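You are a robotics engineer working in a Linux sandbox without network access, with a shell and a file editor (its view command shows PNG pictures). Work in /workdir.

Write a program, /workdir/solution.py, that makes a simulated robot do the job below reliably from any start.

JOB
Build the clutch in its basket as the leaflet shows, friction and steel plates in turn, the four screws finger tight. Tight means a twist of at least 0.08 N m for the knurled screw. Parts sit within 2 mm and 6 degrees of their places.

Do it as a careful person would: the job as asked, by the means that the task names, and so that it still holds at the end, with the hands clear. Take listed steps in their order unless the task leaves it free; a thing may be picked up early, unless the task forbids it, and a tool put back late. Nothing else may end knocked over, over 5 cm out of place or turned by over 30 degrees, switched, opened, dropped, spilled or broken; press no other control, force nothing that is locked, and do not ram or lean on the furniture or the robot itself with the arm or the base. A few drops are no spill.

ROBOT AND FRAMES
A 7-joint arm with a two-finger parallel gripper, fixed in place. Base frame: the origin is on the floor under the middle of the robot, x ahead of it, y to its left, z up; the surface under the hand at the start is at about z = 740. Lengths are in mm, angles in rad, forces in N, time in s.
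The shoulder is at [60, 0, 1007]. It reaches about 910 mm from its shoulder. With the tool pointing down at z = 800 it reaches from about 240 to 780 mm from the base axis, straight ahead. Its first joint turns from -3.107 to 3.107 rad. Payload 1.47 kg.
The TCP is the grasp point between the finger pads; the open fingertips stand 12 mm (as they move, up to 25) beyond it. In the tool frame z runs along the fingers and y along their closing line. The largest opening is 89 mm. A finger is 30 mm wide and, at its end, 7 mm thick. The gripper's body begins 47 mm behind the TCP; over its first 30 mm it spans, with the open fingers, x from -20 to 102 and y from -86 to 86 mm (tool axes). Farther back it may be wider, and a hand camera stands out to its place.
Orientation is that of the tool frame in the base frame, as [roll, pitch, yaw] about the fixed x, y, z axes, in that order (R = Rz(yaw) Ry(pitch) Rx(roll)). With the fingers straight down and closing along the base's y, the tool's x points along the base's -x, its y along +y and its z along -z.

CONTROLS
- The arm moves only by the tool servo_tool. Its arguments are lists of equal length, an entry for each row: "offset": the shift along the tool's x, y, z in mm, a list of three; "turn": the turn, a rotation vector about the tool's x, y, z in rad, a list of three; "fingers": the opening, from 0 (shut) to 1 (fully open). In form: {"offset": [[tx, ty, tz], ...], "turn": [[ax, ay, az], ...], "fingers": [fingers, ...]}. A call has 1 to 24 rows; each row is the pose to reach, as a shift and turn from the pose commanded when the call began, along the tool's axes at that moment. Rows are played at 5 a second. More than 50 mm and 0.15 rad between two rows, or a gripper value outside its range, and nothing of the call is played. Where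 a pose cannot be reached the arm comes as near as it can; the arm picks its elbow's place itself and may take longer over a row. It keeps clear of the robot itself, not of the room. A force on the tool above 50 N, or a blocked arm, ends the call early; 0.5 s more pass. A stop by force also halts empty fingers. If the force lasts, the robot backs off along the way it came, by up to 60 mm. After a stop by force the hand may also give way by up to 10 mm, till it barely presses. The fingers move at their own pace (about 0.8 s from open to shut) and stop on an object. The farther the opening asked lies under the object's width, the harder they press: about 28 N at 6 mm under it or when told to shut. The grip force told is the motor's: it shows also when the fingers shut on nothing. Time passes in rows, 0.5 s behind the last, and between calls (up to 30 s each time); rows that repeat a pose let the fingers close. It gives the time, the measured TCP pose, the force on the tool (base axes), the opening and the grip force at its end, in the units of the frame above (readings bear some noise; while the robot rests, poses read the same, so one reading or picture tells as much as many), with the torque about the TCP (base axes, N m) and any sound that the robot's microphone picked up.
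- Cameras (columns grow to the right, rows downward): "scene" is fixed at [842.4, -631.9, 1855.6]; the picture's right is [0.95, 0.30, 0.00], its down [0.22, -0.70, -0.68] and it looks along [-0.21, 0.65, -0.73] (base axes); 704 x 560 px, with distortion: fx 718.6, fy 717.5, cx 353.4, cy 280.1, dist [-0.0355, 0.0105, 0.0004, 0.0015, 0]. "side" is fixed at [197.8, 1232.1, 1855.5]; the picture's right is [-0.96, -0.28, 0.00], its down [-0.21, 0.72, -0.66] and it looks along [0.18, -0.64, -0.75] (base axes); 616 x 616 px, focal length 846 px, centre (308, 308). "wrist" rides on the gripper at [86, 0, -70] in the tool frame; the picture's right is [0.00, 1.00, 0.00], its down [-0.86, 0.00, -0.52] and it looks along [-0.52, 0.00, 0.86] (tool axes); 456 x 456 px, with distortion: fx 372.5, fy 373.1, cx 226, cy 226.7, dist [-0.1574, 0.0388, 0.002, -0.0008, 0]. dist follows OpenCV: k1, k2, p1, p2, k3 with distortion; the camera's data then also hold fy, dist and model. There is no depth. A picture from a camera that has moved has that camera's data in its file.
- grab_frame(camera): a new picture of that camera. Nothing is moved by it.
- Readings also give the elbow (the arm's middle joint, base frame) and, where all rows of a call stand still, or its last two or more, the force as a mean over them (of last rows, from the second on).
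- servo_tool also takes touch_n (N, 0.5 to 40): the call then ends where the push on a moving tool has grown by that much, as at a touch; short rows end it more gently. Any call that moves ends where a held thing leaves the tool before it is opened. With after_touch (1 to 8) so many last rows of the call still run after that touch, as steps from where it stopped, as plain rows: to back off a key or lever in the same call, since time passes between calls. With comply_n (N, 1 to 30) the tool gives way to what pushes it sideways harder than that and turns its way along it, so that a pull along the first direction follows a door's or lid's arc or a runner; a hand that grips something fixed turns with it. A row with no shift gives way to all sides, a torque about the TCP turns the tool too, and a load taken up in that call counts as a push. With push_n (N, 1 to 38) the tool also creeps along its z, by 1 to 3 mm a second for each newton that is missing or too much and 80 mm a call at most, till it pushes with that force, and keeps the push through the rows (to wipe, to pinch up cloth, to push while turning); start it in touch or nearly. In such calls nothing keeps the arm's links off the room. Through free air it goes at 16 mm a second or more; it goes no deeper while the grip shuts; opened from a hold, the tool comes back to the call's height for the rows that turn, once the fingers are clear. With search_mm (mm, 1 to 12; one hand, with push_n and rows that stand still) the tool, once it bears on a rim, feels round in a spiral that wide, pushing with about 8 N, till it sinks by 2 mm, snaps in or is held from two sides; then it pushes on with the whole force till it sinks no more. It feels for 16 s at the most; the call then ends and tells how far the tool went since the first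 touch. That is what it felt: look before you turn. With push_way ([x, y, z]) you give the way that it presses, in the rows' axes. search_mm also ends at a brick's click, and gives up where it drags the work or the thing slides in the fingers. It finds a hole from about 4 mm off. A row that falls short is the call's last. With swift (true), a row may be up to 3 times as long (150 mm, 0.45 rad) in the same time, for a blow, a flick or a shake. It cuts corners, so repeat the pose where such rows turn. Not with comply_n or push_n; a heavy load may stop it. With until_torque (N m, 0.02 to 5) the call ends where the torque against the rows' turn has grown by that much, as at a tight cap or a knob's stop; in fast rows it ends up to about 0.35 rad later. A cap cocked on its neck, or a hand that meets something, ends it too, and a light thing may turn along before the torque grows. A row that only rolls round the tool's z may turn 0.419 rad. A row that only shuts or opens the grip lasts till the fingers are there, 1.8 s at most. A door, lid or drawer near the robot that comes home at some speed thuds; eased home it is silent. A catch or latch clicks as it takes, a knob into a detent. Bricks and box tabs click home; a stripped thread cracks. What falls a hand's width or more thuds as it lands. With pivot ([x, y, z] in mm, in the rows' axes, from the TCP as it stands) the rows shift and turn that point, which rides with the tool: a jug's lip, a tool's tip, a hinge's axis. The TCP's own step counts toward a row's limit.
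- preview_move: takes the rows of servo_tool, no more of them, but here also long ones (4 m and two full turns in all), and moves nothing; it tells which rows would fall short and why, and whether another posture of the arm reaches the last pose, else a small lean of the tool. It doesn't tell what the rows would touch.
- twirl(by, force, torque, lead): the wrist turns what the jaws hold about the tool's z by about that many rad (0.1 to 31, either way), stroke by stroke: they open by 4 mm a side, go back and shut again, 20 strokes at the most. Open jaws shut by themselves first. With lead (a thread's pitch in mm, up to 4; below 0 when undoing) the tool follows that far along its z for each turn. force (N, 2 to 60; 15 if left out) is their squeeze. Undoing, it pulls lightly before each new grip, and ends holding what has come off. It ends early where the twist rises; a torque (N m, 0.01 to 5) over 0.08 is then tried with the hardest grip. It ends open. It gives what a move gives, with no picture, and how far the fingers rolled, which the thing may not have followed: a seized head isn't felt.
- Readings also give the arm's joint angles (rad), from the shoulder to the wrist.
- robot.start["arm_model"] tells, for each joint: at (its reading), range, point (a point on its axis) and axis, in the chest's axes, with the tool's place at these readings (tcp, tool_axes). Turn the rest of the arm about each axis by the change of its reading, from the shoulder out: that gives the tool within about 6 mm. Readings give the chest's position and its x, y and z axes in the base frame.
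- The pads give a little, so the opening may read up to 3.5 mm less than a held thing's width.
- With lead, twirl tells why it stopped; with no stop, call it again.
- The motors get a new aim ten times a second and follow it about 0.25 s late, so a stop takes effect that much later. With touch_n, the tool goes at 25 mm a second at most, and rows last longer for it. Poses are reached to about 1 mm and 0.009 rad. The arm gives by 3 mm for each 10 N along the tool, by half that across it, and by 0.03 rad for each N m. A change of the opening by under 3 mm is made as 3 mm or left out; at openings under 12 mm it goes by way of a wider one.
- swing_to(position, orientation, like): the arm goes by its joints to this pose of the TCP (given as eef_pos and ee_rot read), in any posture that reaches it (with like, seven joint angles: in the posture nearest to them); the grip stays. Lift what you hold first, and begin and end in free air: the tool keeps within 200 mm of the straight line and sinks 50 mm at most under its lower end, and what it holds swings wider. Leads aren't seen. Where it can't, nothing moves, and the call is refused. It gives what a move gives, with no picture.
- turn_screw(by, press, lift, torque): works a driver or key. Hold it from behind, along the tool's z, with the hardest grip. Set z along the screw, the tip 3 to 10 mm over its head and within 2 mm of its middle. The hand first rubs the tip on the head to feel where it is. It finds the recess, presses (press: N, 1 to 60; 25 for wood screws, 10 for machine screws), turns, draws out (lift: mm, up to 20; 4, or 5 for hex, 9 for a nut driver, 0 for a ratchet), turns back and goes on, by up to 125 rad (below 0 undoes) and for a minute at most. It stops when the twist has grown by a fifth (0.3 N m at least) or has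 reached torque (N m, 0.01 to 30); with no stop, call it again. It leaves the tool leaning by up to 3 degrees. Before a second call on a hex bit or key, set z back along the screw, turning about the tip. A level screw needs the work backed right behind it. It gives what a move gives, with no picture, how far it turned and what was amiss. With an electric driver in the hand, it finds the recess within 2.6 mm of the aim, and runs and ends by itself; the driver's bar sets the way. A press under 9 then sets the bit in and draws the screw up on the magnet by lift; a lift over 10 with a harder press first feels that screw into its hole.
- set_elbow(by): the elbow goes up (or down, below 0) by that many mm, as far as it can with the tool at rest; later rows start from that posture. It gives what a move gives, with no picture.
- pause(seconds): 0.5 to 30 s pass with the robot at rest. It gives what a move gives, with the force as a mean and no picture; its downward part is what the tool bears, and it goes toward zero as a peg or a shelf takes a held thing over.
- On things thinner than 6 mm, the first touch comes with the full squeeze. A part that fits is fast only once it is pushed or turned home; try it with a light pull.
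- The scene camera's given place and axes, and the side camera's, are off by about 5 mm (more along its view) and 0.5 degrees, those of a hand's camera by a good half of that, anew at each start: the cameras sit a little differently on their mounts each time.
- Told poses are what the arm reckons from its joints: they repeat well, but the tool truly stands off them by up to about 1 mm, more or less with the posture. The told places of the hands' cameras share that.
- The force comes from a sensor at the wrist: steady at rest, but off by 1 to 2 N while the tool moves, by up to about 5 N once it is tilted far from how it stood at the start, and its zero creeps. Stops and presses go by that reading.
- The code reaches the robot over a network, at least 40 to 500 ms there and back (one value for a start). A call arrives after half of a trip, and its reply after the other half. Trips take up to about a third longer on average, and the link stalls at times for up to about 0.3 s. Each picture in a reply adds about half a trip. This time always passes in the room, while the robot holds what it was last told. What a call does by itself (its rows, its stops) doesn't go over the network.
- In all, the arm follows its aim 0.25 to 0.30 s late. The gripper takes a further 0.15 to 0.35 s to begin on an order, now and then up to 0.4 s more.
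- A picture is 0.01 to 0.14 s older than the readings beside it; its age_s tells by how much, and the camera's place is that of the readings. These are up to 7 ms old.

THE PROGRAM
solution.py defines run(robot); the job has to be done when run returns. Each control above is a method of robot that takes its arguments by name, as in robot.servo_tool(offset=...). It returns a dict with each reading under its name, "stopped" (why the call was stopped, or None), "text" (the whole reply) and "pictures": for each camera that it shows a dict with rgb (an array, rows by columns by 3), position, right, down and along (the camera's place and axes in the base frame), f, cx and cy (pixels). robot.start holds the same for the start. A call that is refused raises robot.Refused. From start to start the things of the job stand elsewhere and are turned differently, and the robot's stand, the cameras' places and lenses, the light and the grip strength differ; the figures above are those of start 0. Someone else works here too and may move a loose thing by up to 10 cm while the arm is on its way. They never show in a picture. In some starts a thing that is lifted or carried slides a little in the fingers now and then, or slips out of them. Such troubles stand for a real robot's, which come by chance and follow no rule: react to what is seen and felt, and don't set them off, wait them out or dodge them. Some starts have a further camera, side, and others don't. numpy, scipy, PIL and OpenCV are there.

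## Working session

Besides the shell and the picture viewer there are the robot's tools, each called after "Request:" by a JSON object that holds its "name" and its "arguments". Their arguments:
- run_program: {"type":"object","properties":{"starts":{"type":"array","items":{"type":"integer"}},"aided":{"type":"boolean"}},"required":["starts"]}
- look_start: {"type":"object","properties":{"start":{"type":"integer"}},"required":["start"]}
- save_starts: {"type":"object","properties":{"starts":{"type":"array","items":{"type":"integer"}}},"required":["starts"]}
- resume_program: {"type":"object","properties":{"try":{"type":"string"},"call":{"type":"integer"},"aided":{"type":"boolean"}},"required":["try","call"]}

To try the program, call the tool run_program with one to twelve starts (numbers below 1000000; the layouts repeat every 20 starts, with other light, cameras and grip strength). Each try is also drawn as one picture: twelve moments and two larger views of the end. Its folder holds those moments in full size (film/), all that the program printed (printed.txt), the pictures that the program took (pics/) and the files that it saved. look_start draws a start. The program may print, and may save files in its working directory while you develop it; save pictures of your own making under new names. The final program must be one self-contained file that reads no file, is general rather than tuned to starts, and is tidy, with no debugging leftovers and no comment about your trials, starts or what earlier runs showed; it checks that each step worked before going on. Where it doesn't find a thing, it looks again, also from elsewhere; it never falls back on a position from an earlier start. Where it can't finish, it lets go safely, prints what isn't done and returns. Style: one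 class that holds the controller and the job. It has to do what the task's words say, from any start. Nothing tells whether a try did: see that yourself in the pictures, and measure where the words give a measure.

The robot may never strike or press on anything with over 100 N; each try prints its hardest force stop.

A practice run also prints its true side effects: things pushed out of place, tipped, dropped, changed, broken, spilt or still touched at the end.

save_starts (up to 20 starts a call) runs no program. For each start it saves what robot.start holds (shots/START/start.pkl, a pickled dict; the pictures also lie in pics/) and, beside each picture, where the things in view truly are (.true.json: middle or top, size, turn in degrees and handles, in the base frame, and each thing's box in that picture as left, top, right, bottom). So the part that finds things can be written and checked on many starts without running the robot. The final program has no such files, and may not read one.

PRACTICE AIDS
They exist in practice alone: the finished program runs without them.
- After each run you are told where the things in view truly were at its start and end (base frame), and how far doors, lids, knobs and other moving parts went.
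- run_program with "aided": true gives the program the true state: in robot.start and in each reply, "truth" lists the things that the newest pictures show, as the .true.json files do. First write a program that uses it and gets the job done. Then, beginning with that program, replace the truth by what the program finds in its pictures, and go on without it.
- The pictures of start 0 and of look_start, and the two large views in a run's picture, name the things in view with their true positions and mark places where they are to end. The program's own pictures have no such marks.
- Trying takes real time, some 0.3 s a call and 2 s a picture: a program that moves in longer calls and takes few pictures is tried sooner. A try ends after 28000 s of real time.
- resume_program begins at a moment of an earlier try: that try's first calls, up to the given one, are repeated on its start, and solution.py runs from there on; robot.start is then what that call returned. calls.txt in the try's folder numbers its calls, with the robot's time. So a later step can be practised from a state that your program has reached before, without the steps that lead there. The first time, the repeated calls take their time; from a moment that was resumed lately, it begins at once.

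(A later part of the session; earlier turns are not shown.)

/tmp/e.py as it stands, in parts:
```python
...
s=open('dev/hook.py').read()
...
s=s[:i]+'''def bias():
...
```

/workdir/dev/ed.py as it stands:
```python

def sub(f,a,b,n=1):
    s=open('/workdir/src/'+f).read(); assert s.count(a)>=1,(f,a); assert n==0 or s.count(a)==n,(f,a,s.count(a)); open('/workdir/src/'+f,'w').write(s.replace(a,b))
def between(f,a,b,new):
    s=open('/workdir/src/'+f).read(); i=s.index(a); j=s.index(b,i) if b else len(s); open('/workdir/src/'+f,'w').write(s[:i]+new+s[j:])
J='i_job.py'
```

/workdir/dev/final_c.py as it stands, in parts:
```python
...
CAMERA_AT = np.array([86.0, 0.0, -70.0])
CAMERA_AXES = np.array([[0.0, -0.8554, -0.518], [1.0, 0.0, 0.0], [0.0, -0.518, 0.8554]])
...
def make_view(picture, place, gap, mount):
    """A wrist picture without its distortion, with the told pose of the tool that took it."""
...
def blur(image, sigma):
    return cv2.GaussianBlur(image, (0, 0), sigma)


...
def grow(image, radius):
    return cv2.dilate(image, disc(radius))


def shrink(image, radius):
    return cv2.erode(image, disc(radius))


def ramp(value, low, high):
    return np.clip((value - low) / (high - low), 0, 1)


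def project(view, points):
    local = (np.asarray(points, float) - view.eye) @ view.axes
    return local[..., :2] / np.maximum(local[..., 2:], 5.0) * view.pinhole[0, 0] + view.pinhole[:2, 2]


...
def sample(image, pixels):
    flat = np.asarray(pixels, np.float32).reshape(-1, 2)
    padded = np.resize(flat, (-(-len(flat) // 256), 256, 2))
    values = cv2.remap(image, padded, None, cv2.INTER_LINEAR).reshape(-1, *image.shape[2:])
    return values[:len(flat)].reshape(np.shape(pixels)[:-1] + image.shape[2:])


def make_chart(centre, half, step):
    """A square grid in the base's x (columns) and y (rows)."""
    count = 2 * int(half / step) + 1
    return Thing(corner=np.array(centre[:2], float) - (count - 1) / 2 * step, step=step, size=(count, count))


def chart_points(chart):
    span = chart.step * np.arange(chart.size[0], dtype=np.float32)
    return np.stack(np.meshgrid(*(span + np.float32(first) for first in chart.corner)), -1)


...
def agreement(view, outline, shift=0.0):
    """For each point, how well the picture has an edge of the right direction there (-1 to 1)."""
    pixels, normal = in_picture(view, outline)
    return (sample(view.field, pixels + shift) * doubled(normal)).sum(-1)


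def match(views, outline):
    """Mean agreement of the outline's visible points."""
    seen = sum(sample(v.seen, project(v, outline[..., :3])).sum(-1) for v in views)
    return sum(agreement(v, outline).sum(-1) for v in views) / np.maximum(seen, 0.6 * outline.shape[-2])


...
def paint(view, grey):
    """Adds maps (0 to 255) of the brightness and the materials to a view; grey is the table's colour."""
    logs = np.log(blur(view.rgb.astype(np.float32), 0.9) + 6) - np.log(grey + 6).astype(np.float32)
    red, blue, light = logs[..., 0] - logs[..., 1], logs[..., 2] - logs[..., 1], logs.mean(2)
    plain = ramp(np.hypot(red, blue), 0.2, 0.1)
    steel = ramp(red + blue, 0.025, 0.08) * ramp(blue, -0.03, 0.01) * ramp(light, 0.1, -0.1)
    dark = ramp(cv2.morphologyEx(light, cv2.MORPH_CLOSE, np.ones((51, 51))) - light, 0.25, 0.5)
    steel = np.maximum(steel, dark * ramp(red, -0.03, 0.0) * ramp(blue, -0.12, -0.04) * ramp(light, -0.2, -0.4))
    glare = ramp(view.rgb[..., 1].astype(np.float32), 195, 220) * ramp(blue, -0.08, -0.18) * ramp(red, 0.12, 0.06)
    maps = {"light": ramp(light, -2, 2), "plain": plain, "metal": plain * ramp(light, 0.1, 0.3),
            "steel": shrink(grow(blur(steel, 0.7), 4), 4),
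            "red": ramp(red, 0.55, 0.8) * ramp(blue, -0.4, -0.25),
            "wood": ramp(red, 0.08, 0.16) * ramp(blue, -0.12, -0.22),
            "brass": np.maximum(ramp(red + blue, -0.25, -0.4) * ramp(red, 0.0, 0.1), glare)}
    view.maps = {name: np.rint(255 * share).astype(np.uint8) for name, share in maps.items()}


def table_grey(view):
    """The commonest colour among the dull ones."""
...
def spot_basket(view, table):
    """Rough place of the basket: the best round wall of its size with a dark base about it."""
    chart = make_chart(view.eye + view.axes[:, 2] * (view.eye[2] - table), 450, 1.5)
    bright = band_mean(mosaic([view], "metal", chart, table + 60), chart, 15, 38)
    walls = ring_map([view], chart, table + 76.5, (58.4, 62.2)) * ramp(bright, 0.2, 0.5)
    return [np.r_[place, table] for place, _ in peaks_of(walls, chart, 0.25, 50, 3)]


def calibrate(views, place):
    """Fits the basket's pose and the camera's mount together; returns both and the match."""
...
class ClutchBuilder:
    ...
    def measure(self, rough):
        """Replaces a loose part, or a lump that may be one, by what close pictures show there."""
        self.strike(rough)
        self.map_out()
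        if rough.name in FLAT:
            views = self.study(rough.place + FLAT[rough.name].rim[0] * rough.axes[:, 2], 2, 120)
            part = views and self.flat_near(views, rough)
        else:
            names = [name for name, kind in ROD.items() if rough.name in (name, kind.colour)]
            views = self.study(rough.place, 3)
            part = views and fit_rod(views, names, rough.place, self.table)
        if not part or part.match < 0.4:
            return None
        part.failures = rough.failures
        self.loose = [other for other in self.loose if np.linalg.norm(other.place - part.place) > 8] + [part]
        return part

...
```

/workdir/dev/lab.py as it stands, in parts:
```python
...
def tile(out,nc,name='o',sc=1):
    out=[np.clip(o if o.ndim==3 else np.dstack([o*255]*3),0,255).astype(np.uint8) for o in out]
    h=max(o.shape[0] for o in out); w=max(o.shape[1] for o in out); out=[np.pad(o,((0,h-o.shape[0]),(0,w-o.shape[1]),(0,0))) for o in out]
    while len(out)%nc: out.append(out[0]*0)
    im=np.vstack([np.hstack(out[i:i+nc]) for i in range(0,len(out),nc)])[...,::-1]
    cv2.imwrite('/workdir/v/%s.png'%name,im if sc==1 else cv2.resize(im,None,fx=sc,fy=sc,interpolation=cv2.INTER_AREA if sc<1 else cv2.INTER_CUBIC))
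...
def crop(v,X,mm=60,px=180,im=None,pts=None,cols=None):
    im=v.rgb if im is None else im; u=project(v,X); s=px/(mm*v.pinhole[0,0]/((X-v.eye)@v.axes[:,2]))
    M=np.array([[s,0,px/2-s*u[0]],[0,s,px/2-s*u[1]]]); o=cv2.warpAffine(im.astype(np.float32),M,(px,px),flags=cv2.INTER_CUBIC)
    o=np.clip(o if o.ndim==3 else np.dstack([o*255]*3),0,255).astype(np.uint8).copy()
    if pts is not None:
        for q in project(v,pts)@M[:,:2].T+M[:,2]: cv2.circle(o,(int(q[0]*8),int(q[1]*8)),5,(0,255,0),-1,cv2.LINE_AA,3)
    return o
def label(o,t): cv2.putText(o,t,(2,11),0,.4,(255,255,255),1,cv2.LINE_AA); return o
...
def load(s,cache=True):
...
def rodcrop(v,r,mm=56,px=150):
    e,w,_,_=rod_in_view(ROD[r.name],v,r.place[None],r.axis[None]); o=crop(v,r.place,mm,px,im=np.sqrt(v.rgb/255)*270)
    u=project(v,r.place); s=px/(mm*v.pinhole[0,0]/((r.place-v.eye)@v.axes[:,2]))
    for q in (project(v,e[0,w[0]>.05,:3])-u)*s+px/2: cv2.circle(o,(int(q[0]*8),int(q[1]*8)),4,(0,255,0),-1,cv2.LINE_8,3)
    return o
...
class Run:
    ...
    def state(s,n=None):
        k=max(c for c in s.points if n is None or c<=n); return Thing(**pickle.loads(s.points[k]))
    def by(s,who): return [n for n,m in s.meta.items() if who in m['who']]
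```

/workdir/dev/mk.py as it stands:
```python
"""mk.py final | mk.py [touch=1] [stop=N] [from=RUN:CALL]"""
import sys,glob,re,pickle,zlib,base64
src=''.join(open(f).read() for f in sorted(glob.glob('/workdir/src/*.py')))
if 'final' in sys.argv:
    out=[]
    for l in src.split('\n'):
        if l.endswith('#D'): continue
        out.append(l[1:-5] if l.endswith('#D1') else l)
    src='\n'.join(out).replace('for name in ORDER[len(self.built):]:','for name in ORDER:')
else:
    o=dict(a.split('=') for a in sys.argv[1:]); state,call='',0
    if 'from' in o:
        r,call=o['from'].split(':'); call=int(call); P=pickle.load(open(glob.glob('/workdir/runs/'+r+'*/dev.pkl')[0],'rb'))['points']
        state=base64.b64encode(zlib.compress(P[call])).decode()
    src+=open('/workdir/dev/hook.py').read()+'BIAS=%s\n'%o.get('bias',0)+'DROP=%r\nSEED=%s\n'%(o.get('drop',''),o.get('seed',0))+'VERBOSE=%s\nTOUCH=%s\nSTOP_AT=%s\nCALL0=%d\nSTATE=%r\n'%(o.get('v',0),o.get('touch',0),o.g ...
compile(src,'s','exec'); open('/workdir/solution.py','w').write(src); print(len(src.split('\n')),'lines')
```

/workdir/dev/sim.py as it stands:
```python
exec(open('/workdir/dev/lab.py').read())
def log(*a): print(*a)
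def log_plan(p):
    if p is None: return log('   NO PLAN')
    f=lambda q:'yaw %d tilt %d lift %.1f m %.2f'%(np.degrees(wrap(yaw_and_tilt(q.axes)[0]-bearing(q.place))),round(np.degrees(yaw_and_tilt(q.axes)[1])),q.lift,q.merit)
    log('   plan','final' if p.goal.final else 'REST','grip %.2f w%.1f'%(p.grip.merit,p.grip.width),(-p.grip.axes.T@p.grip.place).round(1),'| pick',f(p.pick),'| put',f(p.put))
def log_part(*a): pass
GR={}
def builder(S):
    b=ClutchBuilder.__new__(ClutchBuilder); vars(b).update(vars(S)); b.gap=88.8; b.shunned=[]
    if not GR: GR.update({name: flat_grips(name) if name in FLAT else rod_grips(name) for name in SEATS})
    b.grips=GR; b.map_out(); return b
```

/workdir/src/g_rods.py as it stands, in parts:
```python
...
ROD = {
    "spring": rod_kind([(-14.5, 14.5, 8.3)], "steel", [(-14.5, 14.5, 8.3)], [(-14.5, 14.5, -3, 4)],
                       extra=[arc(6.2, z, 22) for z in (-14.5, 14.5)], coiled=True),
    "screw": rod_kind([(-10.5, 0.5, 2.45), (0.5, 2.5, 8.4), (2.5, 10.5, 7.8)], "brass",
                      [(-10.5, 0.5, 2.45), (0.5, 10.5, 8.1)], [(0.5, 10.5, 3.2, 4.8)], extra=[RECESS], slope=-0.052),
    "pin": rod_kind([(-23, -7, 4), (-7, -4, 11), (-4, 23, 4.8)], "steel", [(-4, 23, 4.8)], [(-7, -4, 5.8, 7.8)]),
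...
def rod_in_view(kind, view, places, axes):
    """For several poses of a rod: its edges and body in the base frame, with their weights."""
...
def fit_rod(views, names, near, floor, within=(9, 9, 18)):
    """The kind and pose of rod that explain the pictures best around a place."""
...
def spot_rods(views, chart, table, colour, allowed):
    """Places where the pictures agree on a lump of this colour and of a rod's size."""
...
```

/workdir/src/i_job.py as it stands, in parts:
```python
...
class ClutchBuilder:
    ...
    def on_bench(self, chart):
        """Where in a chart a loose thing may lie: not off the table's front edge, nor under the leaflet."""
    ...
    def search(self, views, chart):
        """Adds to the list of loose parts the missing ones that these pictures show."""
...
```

```bash
cd /workdir && cat > dev/edge.py <<'E'
exec(open('/workdir/dev/sim.py').read())
def log(*a): pass
class Fin:
    def __init__(s,name):
        s.dir=glob.glob('/workdir/runs/'+name)[0]
        s.ns=sorted(int(f.split('/')[-1].split('_')[0]) for f in glob.glob(s.dir+'/pics/*_wrist.json')); s.ns=[n for n in s.ns if n]
        s.mount=np.zeros(6); s.grey=None
        o=s.view(s.ns[0]); s.grey=table_grey(o); paint(o,s.grey)
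        s.basket,s.mount,s.q=calibrate([s.view(n) for n in s.ns[1:5]]+[o],spot_basket(o,740)[0])
    def view(s,n,gap=88.8):
        f=glob.glob(s.dir+'/pics/*%d_wrist.json'%n); f=[g for g in f if int(g.split('/')[-1].split('_')[0])==n][0][:-5]
        p=dict(json.load(open(f+'.json')),rgb=np.array(Image.open(f+'.png').convert('RGB')))
        l,_,r=np.linalg.svd(np.column_stack([p['right'],p['down'],p['along']]))
        v=make_view(p,np.array(p['position'])-l@r@CAMERA_AXES.T@CAMERA_AT,gap,s.mount)
        if s.grey is not None: paint(v,s.grey)
        return v
def aimpoint(vs):
    A=sum(np.eye(3)-np.outer(v.tool[:,2],v.tool[:,2]) for v in vs); b=sum((np.eye(3)-np.outer(v.tool[:,2],v.tool[:,2]))@v.place for v in vs); return np.linalg.solve(A,b)
if __name__=='__main__':
  out=[]
  for name,ns in (('044_start93',(1433,1436,1440)),('044_start97',(1663,1666,1669))):
    R=Fin(name); print(R.basket,R.mount,R.q)
    vs=[R.view(n,24) for n in ns]; p=aimpoint(vs); print('aim',p)
    for w in ((9,9,18),(18,18,25)):
        r=fit_rod(vs,['screw'],p,R.basket[2],w); print(w,r.place,r.axes[:,2],r.match); r.axis=r.axes[:,2]
        out+=[rodcrop(v,r,70,200) for v in vs]
  tile(out,6)
E
python3 dev/edge.py
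```

```text
[259.82 571.3  740.15   1.57] [ 3.59 -2.96 -5.97 -2.27  4.18 -7.52] 0.7877611641304896
aim [549.43 304.16 748.6 ]
(9, 9, 18) [555.01 293.22 767.65] [ 0.97 -0.19 -0.17] -0.052237660566114154
(18, 18, 25) [541.09 323.76 746.31] [0.09 0.88 0.47] -0.00257454320851104
[552.89 325.76 740.48   0.79] [ 1.62 -0.46  0.08  2.36  0.07  0.05] 0.7713658971703304
aim [328.88 183.61 749.04]
(9, 9, 18) [329.2  182.51 747.92] [ 0.9   0.44 -0.05] 0.39363586178320303
(18, 18, 25) [329.2  182.51 747.92] [ 0.9   0.44 -0.05] 0.39363586178320303
```

View /workdir/v/o.png

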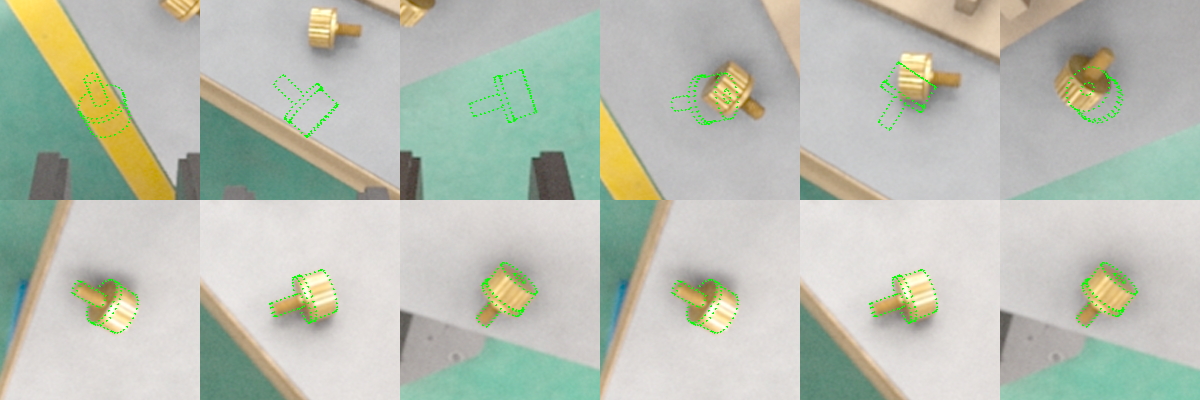

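```bash
cd /workdir && cat > dev/edge2.py <<'E'
exec(open('/workdir/dev/edge.py').read().split("if __name__")[0])
R=Fin('044_start97'); vs=[R.view(n,24) for n in (1663,1666,1669)]; r=fit_rod(vs,['screw'],aimpoint(vs),R.basket[2]); out=[]
print(R.grey)
for v in vs:
    out+=[crop(v,r.place,40,240),crop(v,r.place,40,240,im=v.maps['brass']/255)]
    e,l,b,a=rod_in_view(ROD['screw'],v,r.place[None],r.axes[None,:,2]); 
    print('edge',(l*agreement(v,e)).sum()/l.sum(),l.sum(),'area',(a*sample(v.maps['brass'],project(v,b))/255).sum()/a.sum(),a.sum())
    px=sample(blur(v.rgb.astype(np.float32),.9),project(v,b))[0]; m=sample(v.maps['brass'],project(v,b))[0]; k=(a[0]>0)&(m<100)
    print(px[k][::4].round().astype(int).tolist())
tile(out,6)
E
python3 dev/edge2.py; grep -h "fit screw" runs/04[0-3]_*/log.txt runs/03[6-8]_*/log.txt 2>/dev/null | python3 -c "
import sys,re,numpy as np
m=np.array([float(re.search(r'\] \[[^\]]*\] (\S+)',l)[1]) for l in sys.stdin]); print(len(m)); print(np.histogram(m,np.arange(-.1,1.01,.05)))"
```

```text
[159. 153. 148.]
edge 0.5520564122953034 66.684907756785 area 0.593189092765773 344.8814033618937
[[149, 106, 57], [76, 54, 31], [120, 88, 56], [68, 55, 44], [103, 81, 55], [145, 117, 84], [224, 209, 180], [208, 160, 94], [246, 210, 151], [206, 158, 93], [142, 107, 69], [124, 91, 50], [228, 204, 162], [215, 196, 160]]
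edge 0.5528118422629068 70.18301229216084 area 0.5029663808449236 272.6439926583479
[[152, 111, 69], [150, 121, 92], [204, 183, 130], [111, 81, 45], [135, 108, 81], [131, 111, 91], [81, 68, 55], [76, 48, 23], [124, 89, 49], [237, 196, 123], [192, 154, 99], [207, 175, 118], [218, 196, 136], [211, 177, 108], [202, 178, 140], [184, 146, 87], [219, 177, 111], [181, 150, 104], [194, 170, 131]]
edge 0.6502323058055905 74.43640155041477 area 0.6380888967077221 234.04764361372162
[[117, 80, 42], [138, 100, 55], [125, 95, 66], [99, 73, 42], [163, 116, 61], [96, 84, 74], [94, 77, 61], [91, 70, 46], [115, 100, 85], [92, 69, 41]]
365
(array([  3,   4,   3,   1,   0,   2,   0,   2,   1,   2,   0,  10,  21,
        61,  36,  20,  56, 100,  18,   0,   0,   0]), array([-0.1 , -0.05,  0.  ,  0.05,  0.1 ,  0.15,  0.2 ,  0.25,  0.3 ,
        0.35,  0.4 ,  0.45,  0.5 ,  0.55,  0.6 ,  0.65,  0.7 ,  0.75,
        0.8 ,  0.85,  0.9 ,  0.95,  1.  ]))
```

View /workdir/v/o.png

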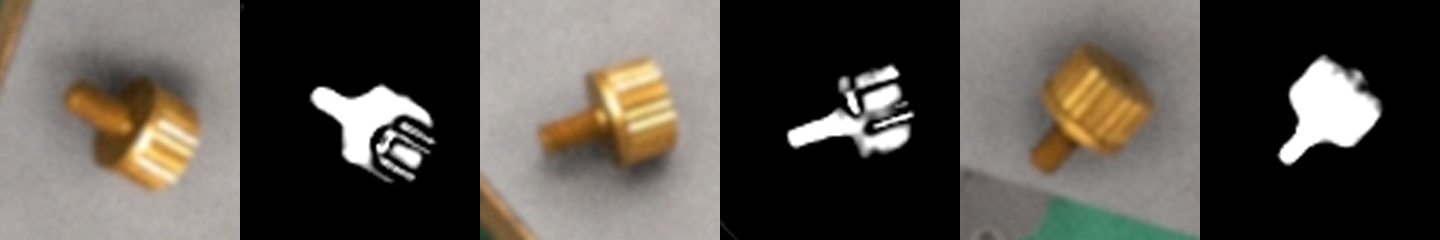

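```bash
cd /workdir && cat > dev/low.py <<'E'
exec(open('/workdir/dev/sim.py').read())
import re
out=[]
for d in sorted(glob.glob('/workdir/runs/0[34]*_start*')):
    if not os.path.exists(d+'/log.txt') or not os.path.exists(d+'/dev.pkl') or int(d.split('/')[-1][:3])<33: continue
    R=None
    for l in open(d+'/log.txt'):
        m=re.match(r' *(\d+) fit screw \[([^\]]*)\] \[([^\]]*)\] (\S+)',l)
        if not m or not 0.03<float(m[4])<0.48: continue
        try:
            R=R or Run(d.split('/')[-1]); n=int(m[1]); p=np.array(m[2].split(),float); vs=[R.view(k) for k in [k for k in sorted(R.meta) if k<=n][-3:]]
        except Exception as e: print(d,e); continue
        r=fit_rod(vs,['screw'],p,740); r.axis=r.axes[:,2]
        out.append((r.match,np.hstack([label(rodcrop(vs[0],r,56,130),'%s %s>%.2f'%(d[-2:],m[4],r.match)),rodcrop(vs[-1],r,56,130)])))
out.sort(key=lambda o:o[0]); print(len(out)); tile([o[1] for o in out][:36],6)
E
time python3 dev/low.py
```

```text
14
real	0m56.046s
user	0m52.771s
sys	0m0.277s
```

View /workdir/v/o.png

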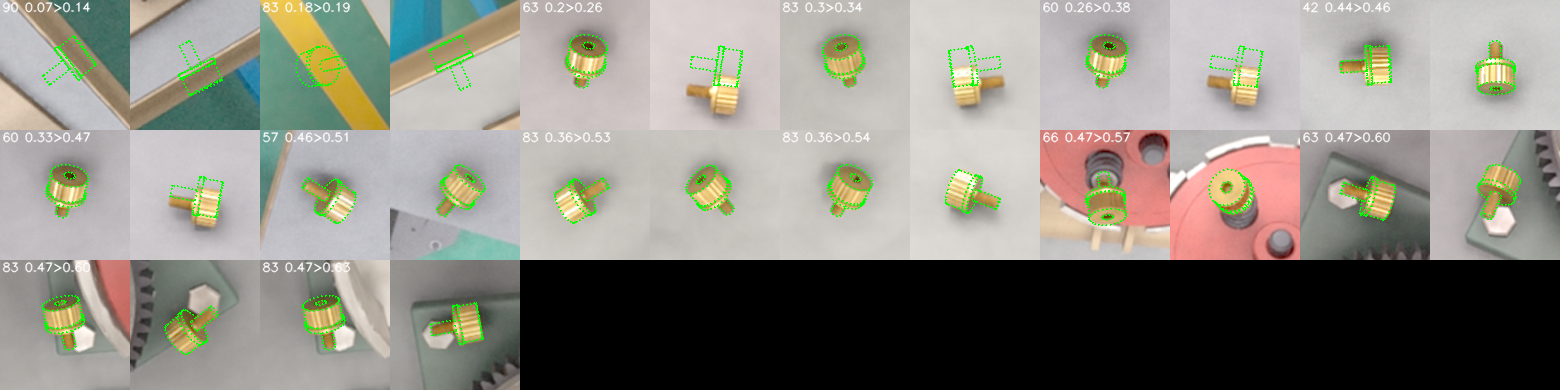

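```bash
cd /workdir && cmp solution.py dev/final_c.py && cmp solution.py runs/044_start92/solution.py && echo same; cat runs/03[3-8]_*/log.txt runs/04[0-3]_*/log.txt 2>/dev/null | python3 -c "
import sys,re,numpy as np,collections
D=collections.defaultdict(list)
for l in sys.stdin:
    m=re.match(r' *\d+ fit ([a-z ]+) \[[^\]]*\] \[[^\]]*\] (\S+)',l)
    if m: D[m[1]].append(float(m[2]))
for k,v in D.items(): print(k,len(v),sorted(x for x in v if 0.15<x<0.5))"
cat > dev/edge3.py <<'E'
exec(open('/workdir/dev/edge.py').read().split("if __name__")[0])
R=Fin('044_start97')
for ns in ((1663,1666,1669),(1092,1095,1098)):
  for close in (0,2,3,4):
    vs=[R.view(n,24) for n in ns]
    for v in vs:
        if close: v.maps['brass']=shrink(grow(v.maps['brass'],close),close)
    r=fit_rod(vs,['screw'],aimpoint(vs),R.basket[2]); print(ns,close,r.place,r.axes[:,2],round(r.match,2))
E
python3 dev/edge3.py
```

```text
same
pin 80 [0.34]
spring 318 []
screw 500 [0.18, 0.2, 0.26, 0.3, 0.33, 0.36, 0.36, 0.44, 0.46, 0.47, 0.47, 0.47, 0.47, 0.48, 0.48, 0.49, 0.49, 0.49]
washer 66 []
hub 48 []
friction plate 162 [0.47]
steel plate 131 []
bearing 85 [0.45, 0.46, 0.46, 0.46, 0.46, 0.46, 0.47, 0.47, 0.48, 0.49, 0.49, 0.49, 0.49]
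pressure plate 37 []
(1663, 1666, 1669) 0 [329.2  182.51 747.92] [ 0.9   0.44 -0.05] 0.39
(1663, 1666, 1669) 2 [329.19 182.46 747.94] [ 0.9   0.43 -0.05] 0.45
(1663, 1666, 1669) 3 [329.19 182.46 747.94] [ 0.9   0.43 -0.05] 0.47
(1663, 1666, 1669) 4 [329.21 182.5  747.95] [ 0.9   0.43 -0.05] 0.48
(1092, 1095, 1098) 0 [446.59 221.3  748.03] [-1.   -0.02 -0.05] 0.52
(1092, 1095, 1098) 2 [446.54 221.24 748.03] [-1.   -0.02 -0.05] 0.54
(1092, 1095, 1098) 3 [446.54 221.25 748.09] [-1.   -0.03 -0.05] 0.55
(1092, 1095, 1098) 4 [446.54 221.26 748.04] [-1.   -0.03 -0.05] 0.55
```

```bash
cd /workdir && cat > dev/lumps.py <<'E'
import os; os.environ['OMP_NUM_THREADS']='1'; os.environ['OPENBLAS_NUM_THREADS']='1'
exec(open('/workdir/dev/sim.py').read())
import multiprocessing as mp
cv2.setNumThreads(1)
def job(d):
    R=Run(d.split('/')[-1]); b=builder(R.state(min(R.points))); ns=[n for n in R.by('survey') if 'look_down' in R.meta[n]['who']][:10]
    vs=[R.view(n) for n in ns]; chart=make_chart(b.basket.place,600,1.25)
    allowed=b.on_bench(chart)&(np.linalg.norm(chart_points(chart)-b.basket.place[:2],axis=2)>64); res=[]
    for close in (0,3):
        if close:
            for v in vs: v.maps['brass']=shrink(grow(v.maps['brass'],close),close)
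        res.append([round(float(l.match),2) for l in spot_rods(vs,chart,b.table,'brass',allowed)])
    return d[-2:],res
if __name__=='__main__':
    with mp.Pool(2) as P:
        for r in P.map(job,sorted(glob.glob('/workdir/runs/043_*')),1): print(*r)
E
python3 dev/lumps.py
```

```text
80 [[0.98, 0.98, 0.92, 0.8, 0.56, 0.56, 0.55, 0.54, 0.53, 0.52], [0.98, 0.98, 0.92, 0.82, 0.59, 0.57, 0.55, 0.54, 0.53, 0.51]]
81 [[0.99, 0.97, 0.97, 0.97, 0.59, 0.59, 0.56, 0.52, 0.48, 0.47], [1.0, 0.99, 0.98, 0.97, 0.6, 0.59, 0.58, 0.56, 0.48, 0.47]]
83 [[0.98, 0.98, 0.81, 0.78, 0.58, 0.56, 0.56, 0.55, 0.53, 0.44], [0.99, 0.98, 0.84, 0.84, 0.58, 0.57, 0.56, 0.56, 0.53, 0.44]]
84 [[1.0, 0.98, 0.83, 0.69, 0.67, 0.65, 0.59, 0.56, 0.55, 0.54], [1.0, 0.98, 0.84, 0.7, 0.67, 0.65, 0.59, 0.58, 0.56, 0.55]]
86 [[0.97, 0.96, 0.94, 0.9, 0.63, 0.59, 0.51, 0.51, 0.51, 0.5], [0.99, 0.98, 0.96, 0.91, 0.64, 0.6, 0.55, 0.51, 0.51, 0.51]]
87 [[0.99, 0.98, 0.75, 0.66, 0.65, 0.65, 0.63, 0.61, 0.6, 0.58], [0.99, 0.98, 0.77, 0.72, 0.66, 0.65, 0.63, 0.62, 0.6, 0.6]]
88 [[0.99, 0.98, 0.98, 0.83, 0.57, 0.57, 0.56, 0.52, 0.5, 0.49], [1.0, 0.99, 0.99, 0.84, 0.57, 0.57, 0.56, 0.52, 0.5, 0.49]]
89 [[0.97, 0.95, 0.94, 0.71, 0.68, 0.66, 0.66, 0.63, 0.63, 0.58], [0.97, 0.95, 0.94, 0.72, 0.68, 0.66, 0.66, 0.63, 0.63, 0.6]]
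90 [[0.98, 0.91, 0.89, 0.87, 0.54, 0.53, 0.52, 0.52, 0.51, 0.49], [0.99, 0.96, 0.92, 0.87, 0.56, 0.53, 0.52, 0.52, 0.51, 0.49]]
91 [[0.99, 0.98, 0.91, 0.86, 0.58, 0.55, 0.55, 0.54, 0.53, 0.52], [0.99, 0.98, 0.91, 0.86, 0.6, 0.56, 0.55, 0.54, 0.53, 0.52]]
```

```bash
cd /workdir && f=$(grep -l '"brass": np.maximum' src/*.py) && python3 - "$f" <<'E'
import sys,os
exec(open('dev/ed.py').read())
f=os.path.basename(sys.argv[1])
sub(f,'''    maps = {"light": ramp(light, -2, 2)''','''    brass = np.maximum(ramp(red + blue, -0.25, -0.4) * ramp(red, 0.0, 0.1), glare)
    maps = {"light": ramp(light, -2, 2)''')
sub(f,'''"brass": np.maximum(ramp(red + blue, -0.25, -0.4) * ramp(red, 0.0, 0.1), glare)}''','''"brass": shrink(grow(brass, 3), 3)}''')
sub(J,"if not part or part.match < 0.4:","if not part or part.match < 0.35:")
E
python3 dev/mk.py final && python3 dev/lint.py; cp solution.py dev/final_d.py; cp -r src src_v8; diff dev/final_c.py solution.py; python3 -c "import solution"; grep -n '"brass"' solution.py; python3 dev/edge3.py | head -1
```

```text
1970 lines
unused def __init__
undefined set()
unread attrs []
449a450
>     brass = np.maximum(ramp(red + blue, -0.25, -0.4) * ramp(red, 0.0, 0.1), glare)
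454c455
<             "brass": np.maximum(ramp(red + blue, -0.25, -0.4) * ramp(red, 0.0, 0.1), glare)}
---
>             "brass": shrink(grow(brass, 3), 3)}
1568c1569
<         if not part or part.match < 0.4:
---
>         if not part or part.match < 0.35:
428:    "washer": flat_kind([arc(18.9, 3, 32), arc(11.1, 3, 24)], 0, 19, 3, (3, (11.1, 18.9)), "brass", (13, 17), 17, 1),
455:            "brass": shrink(grow(brass, 3), 3)}
687:    "screw": rod_kind([(-10.5, 0.5, 2.45), (0.5, 2.5, 8.4), (2.5, 10.5, 7.8)], "brass",
860:    return Thing(**{**vars(view), "maps": {colour: view.maps[colour] * kept for colour in ("steel", "brass")}})
1542:        lumps = self.new_ones(lump for colour in ("steel", "brass")
(1663, 1666, 1669) 0 [329.19 182.46 747.94] [ 0.9   0.43 -0.05] 0.47
```

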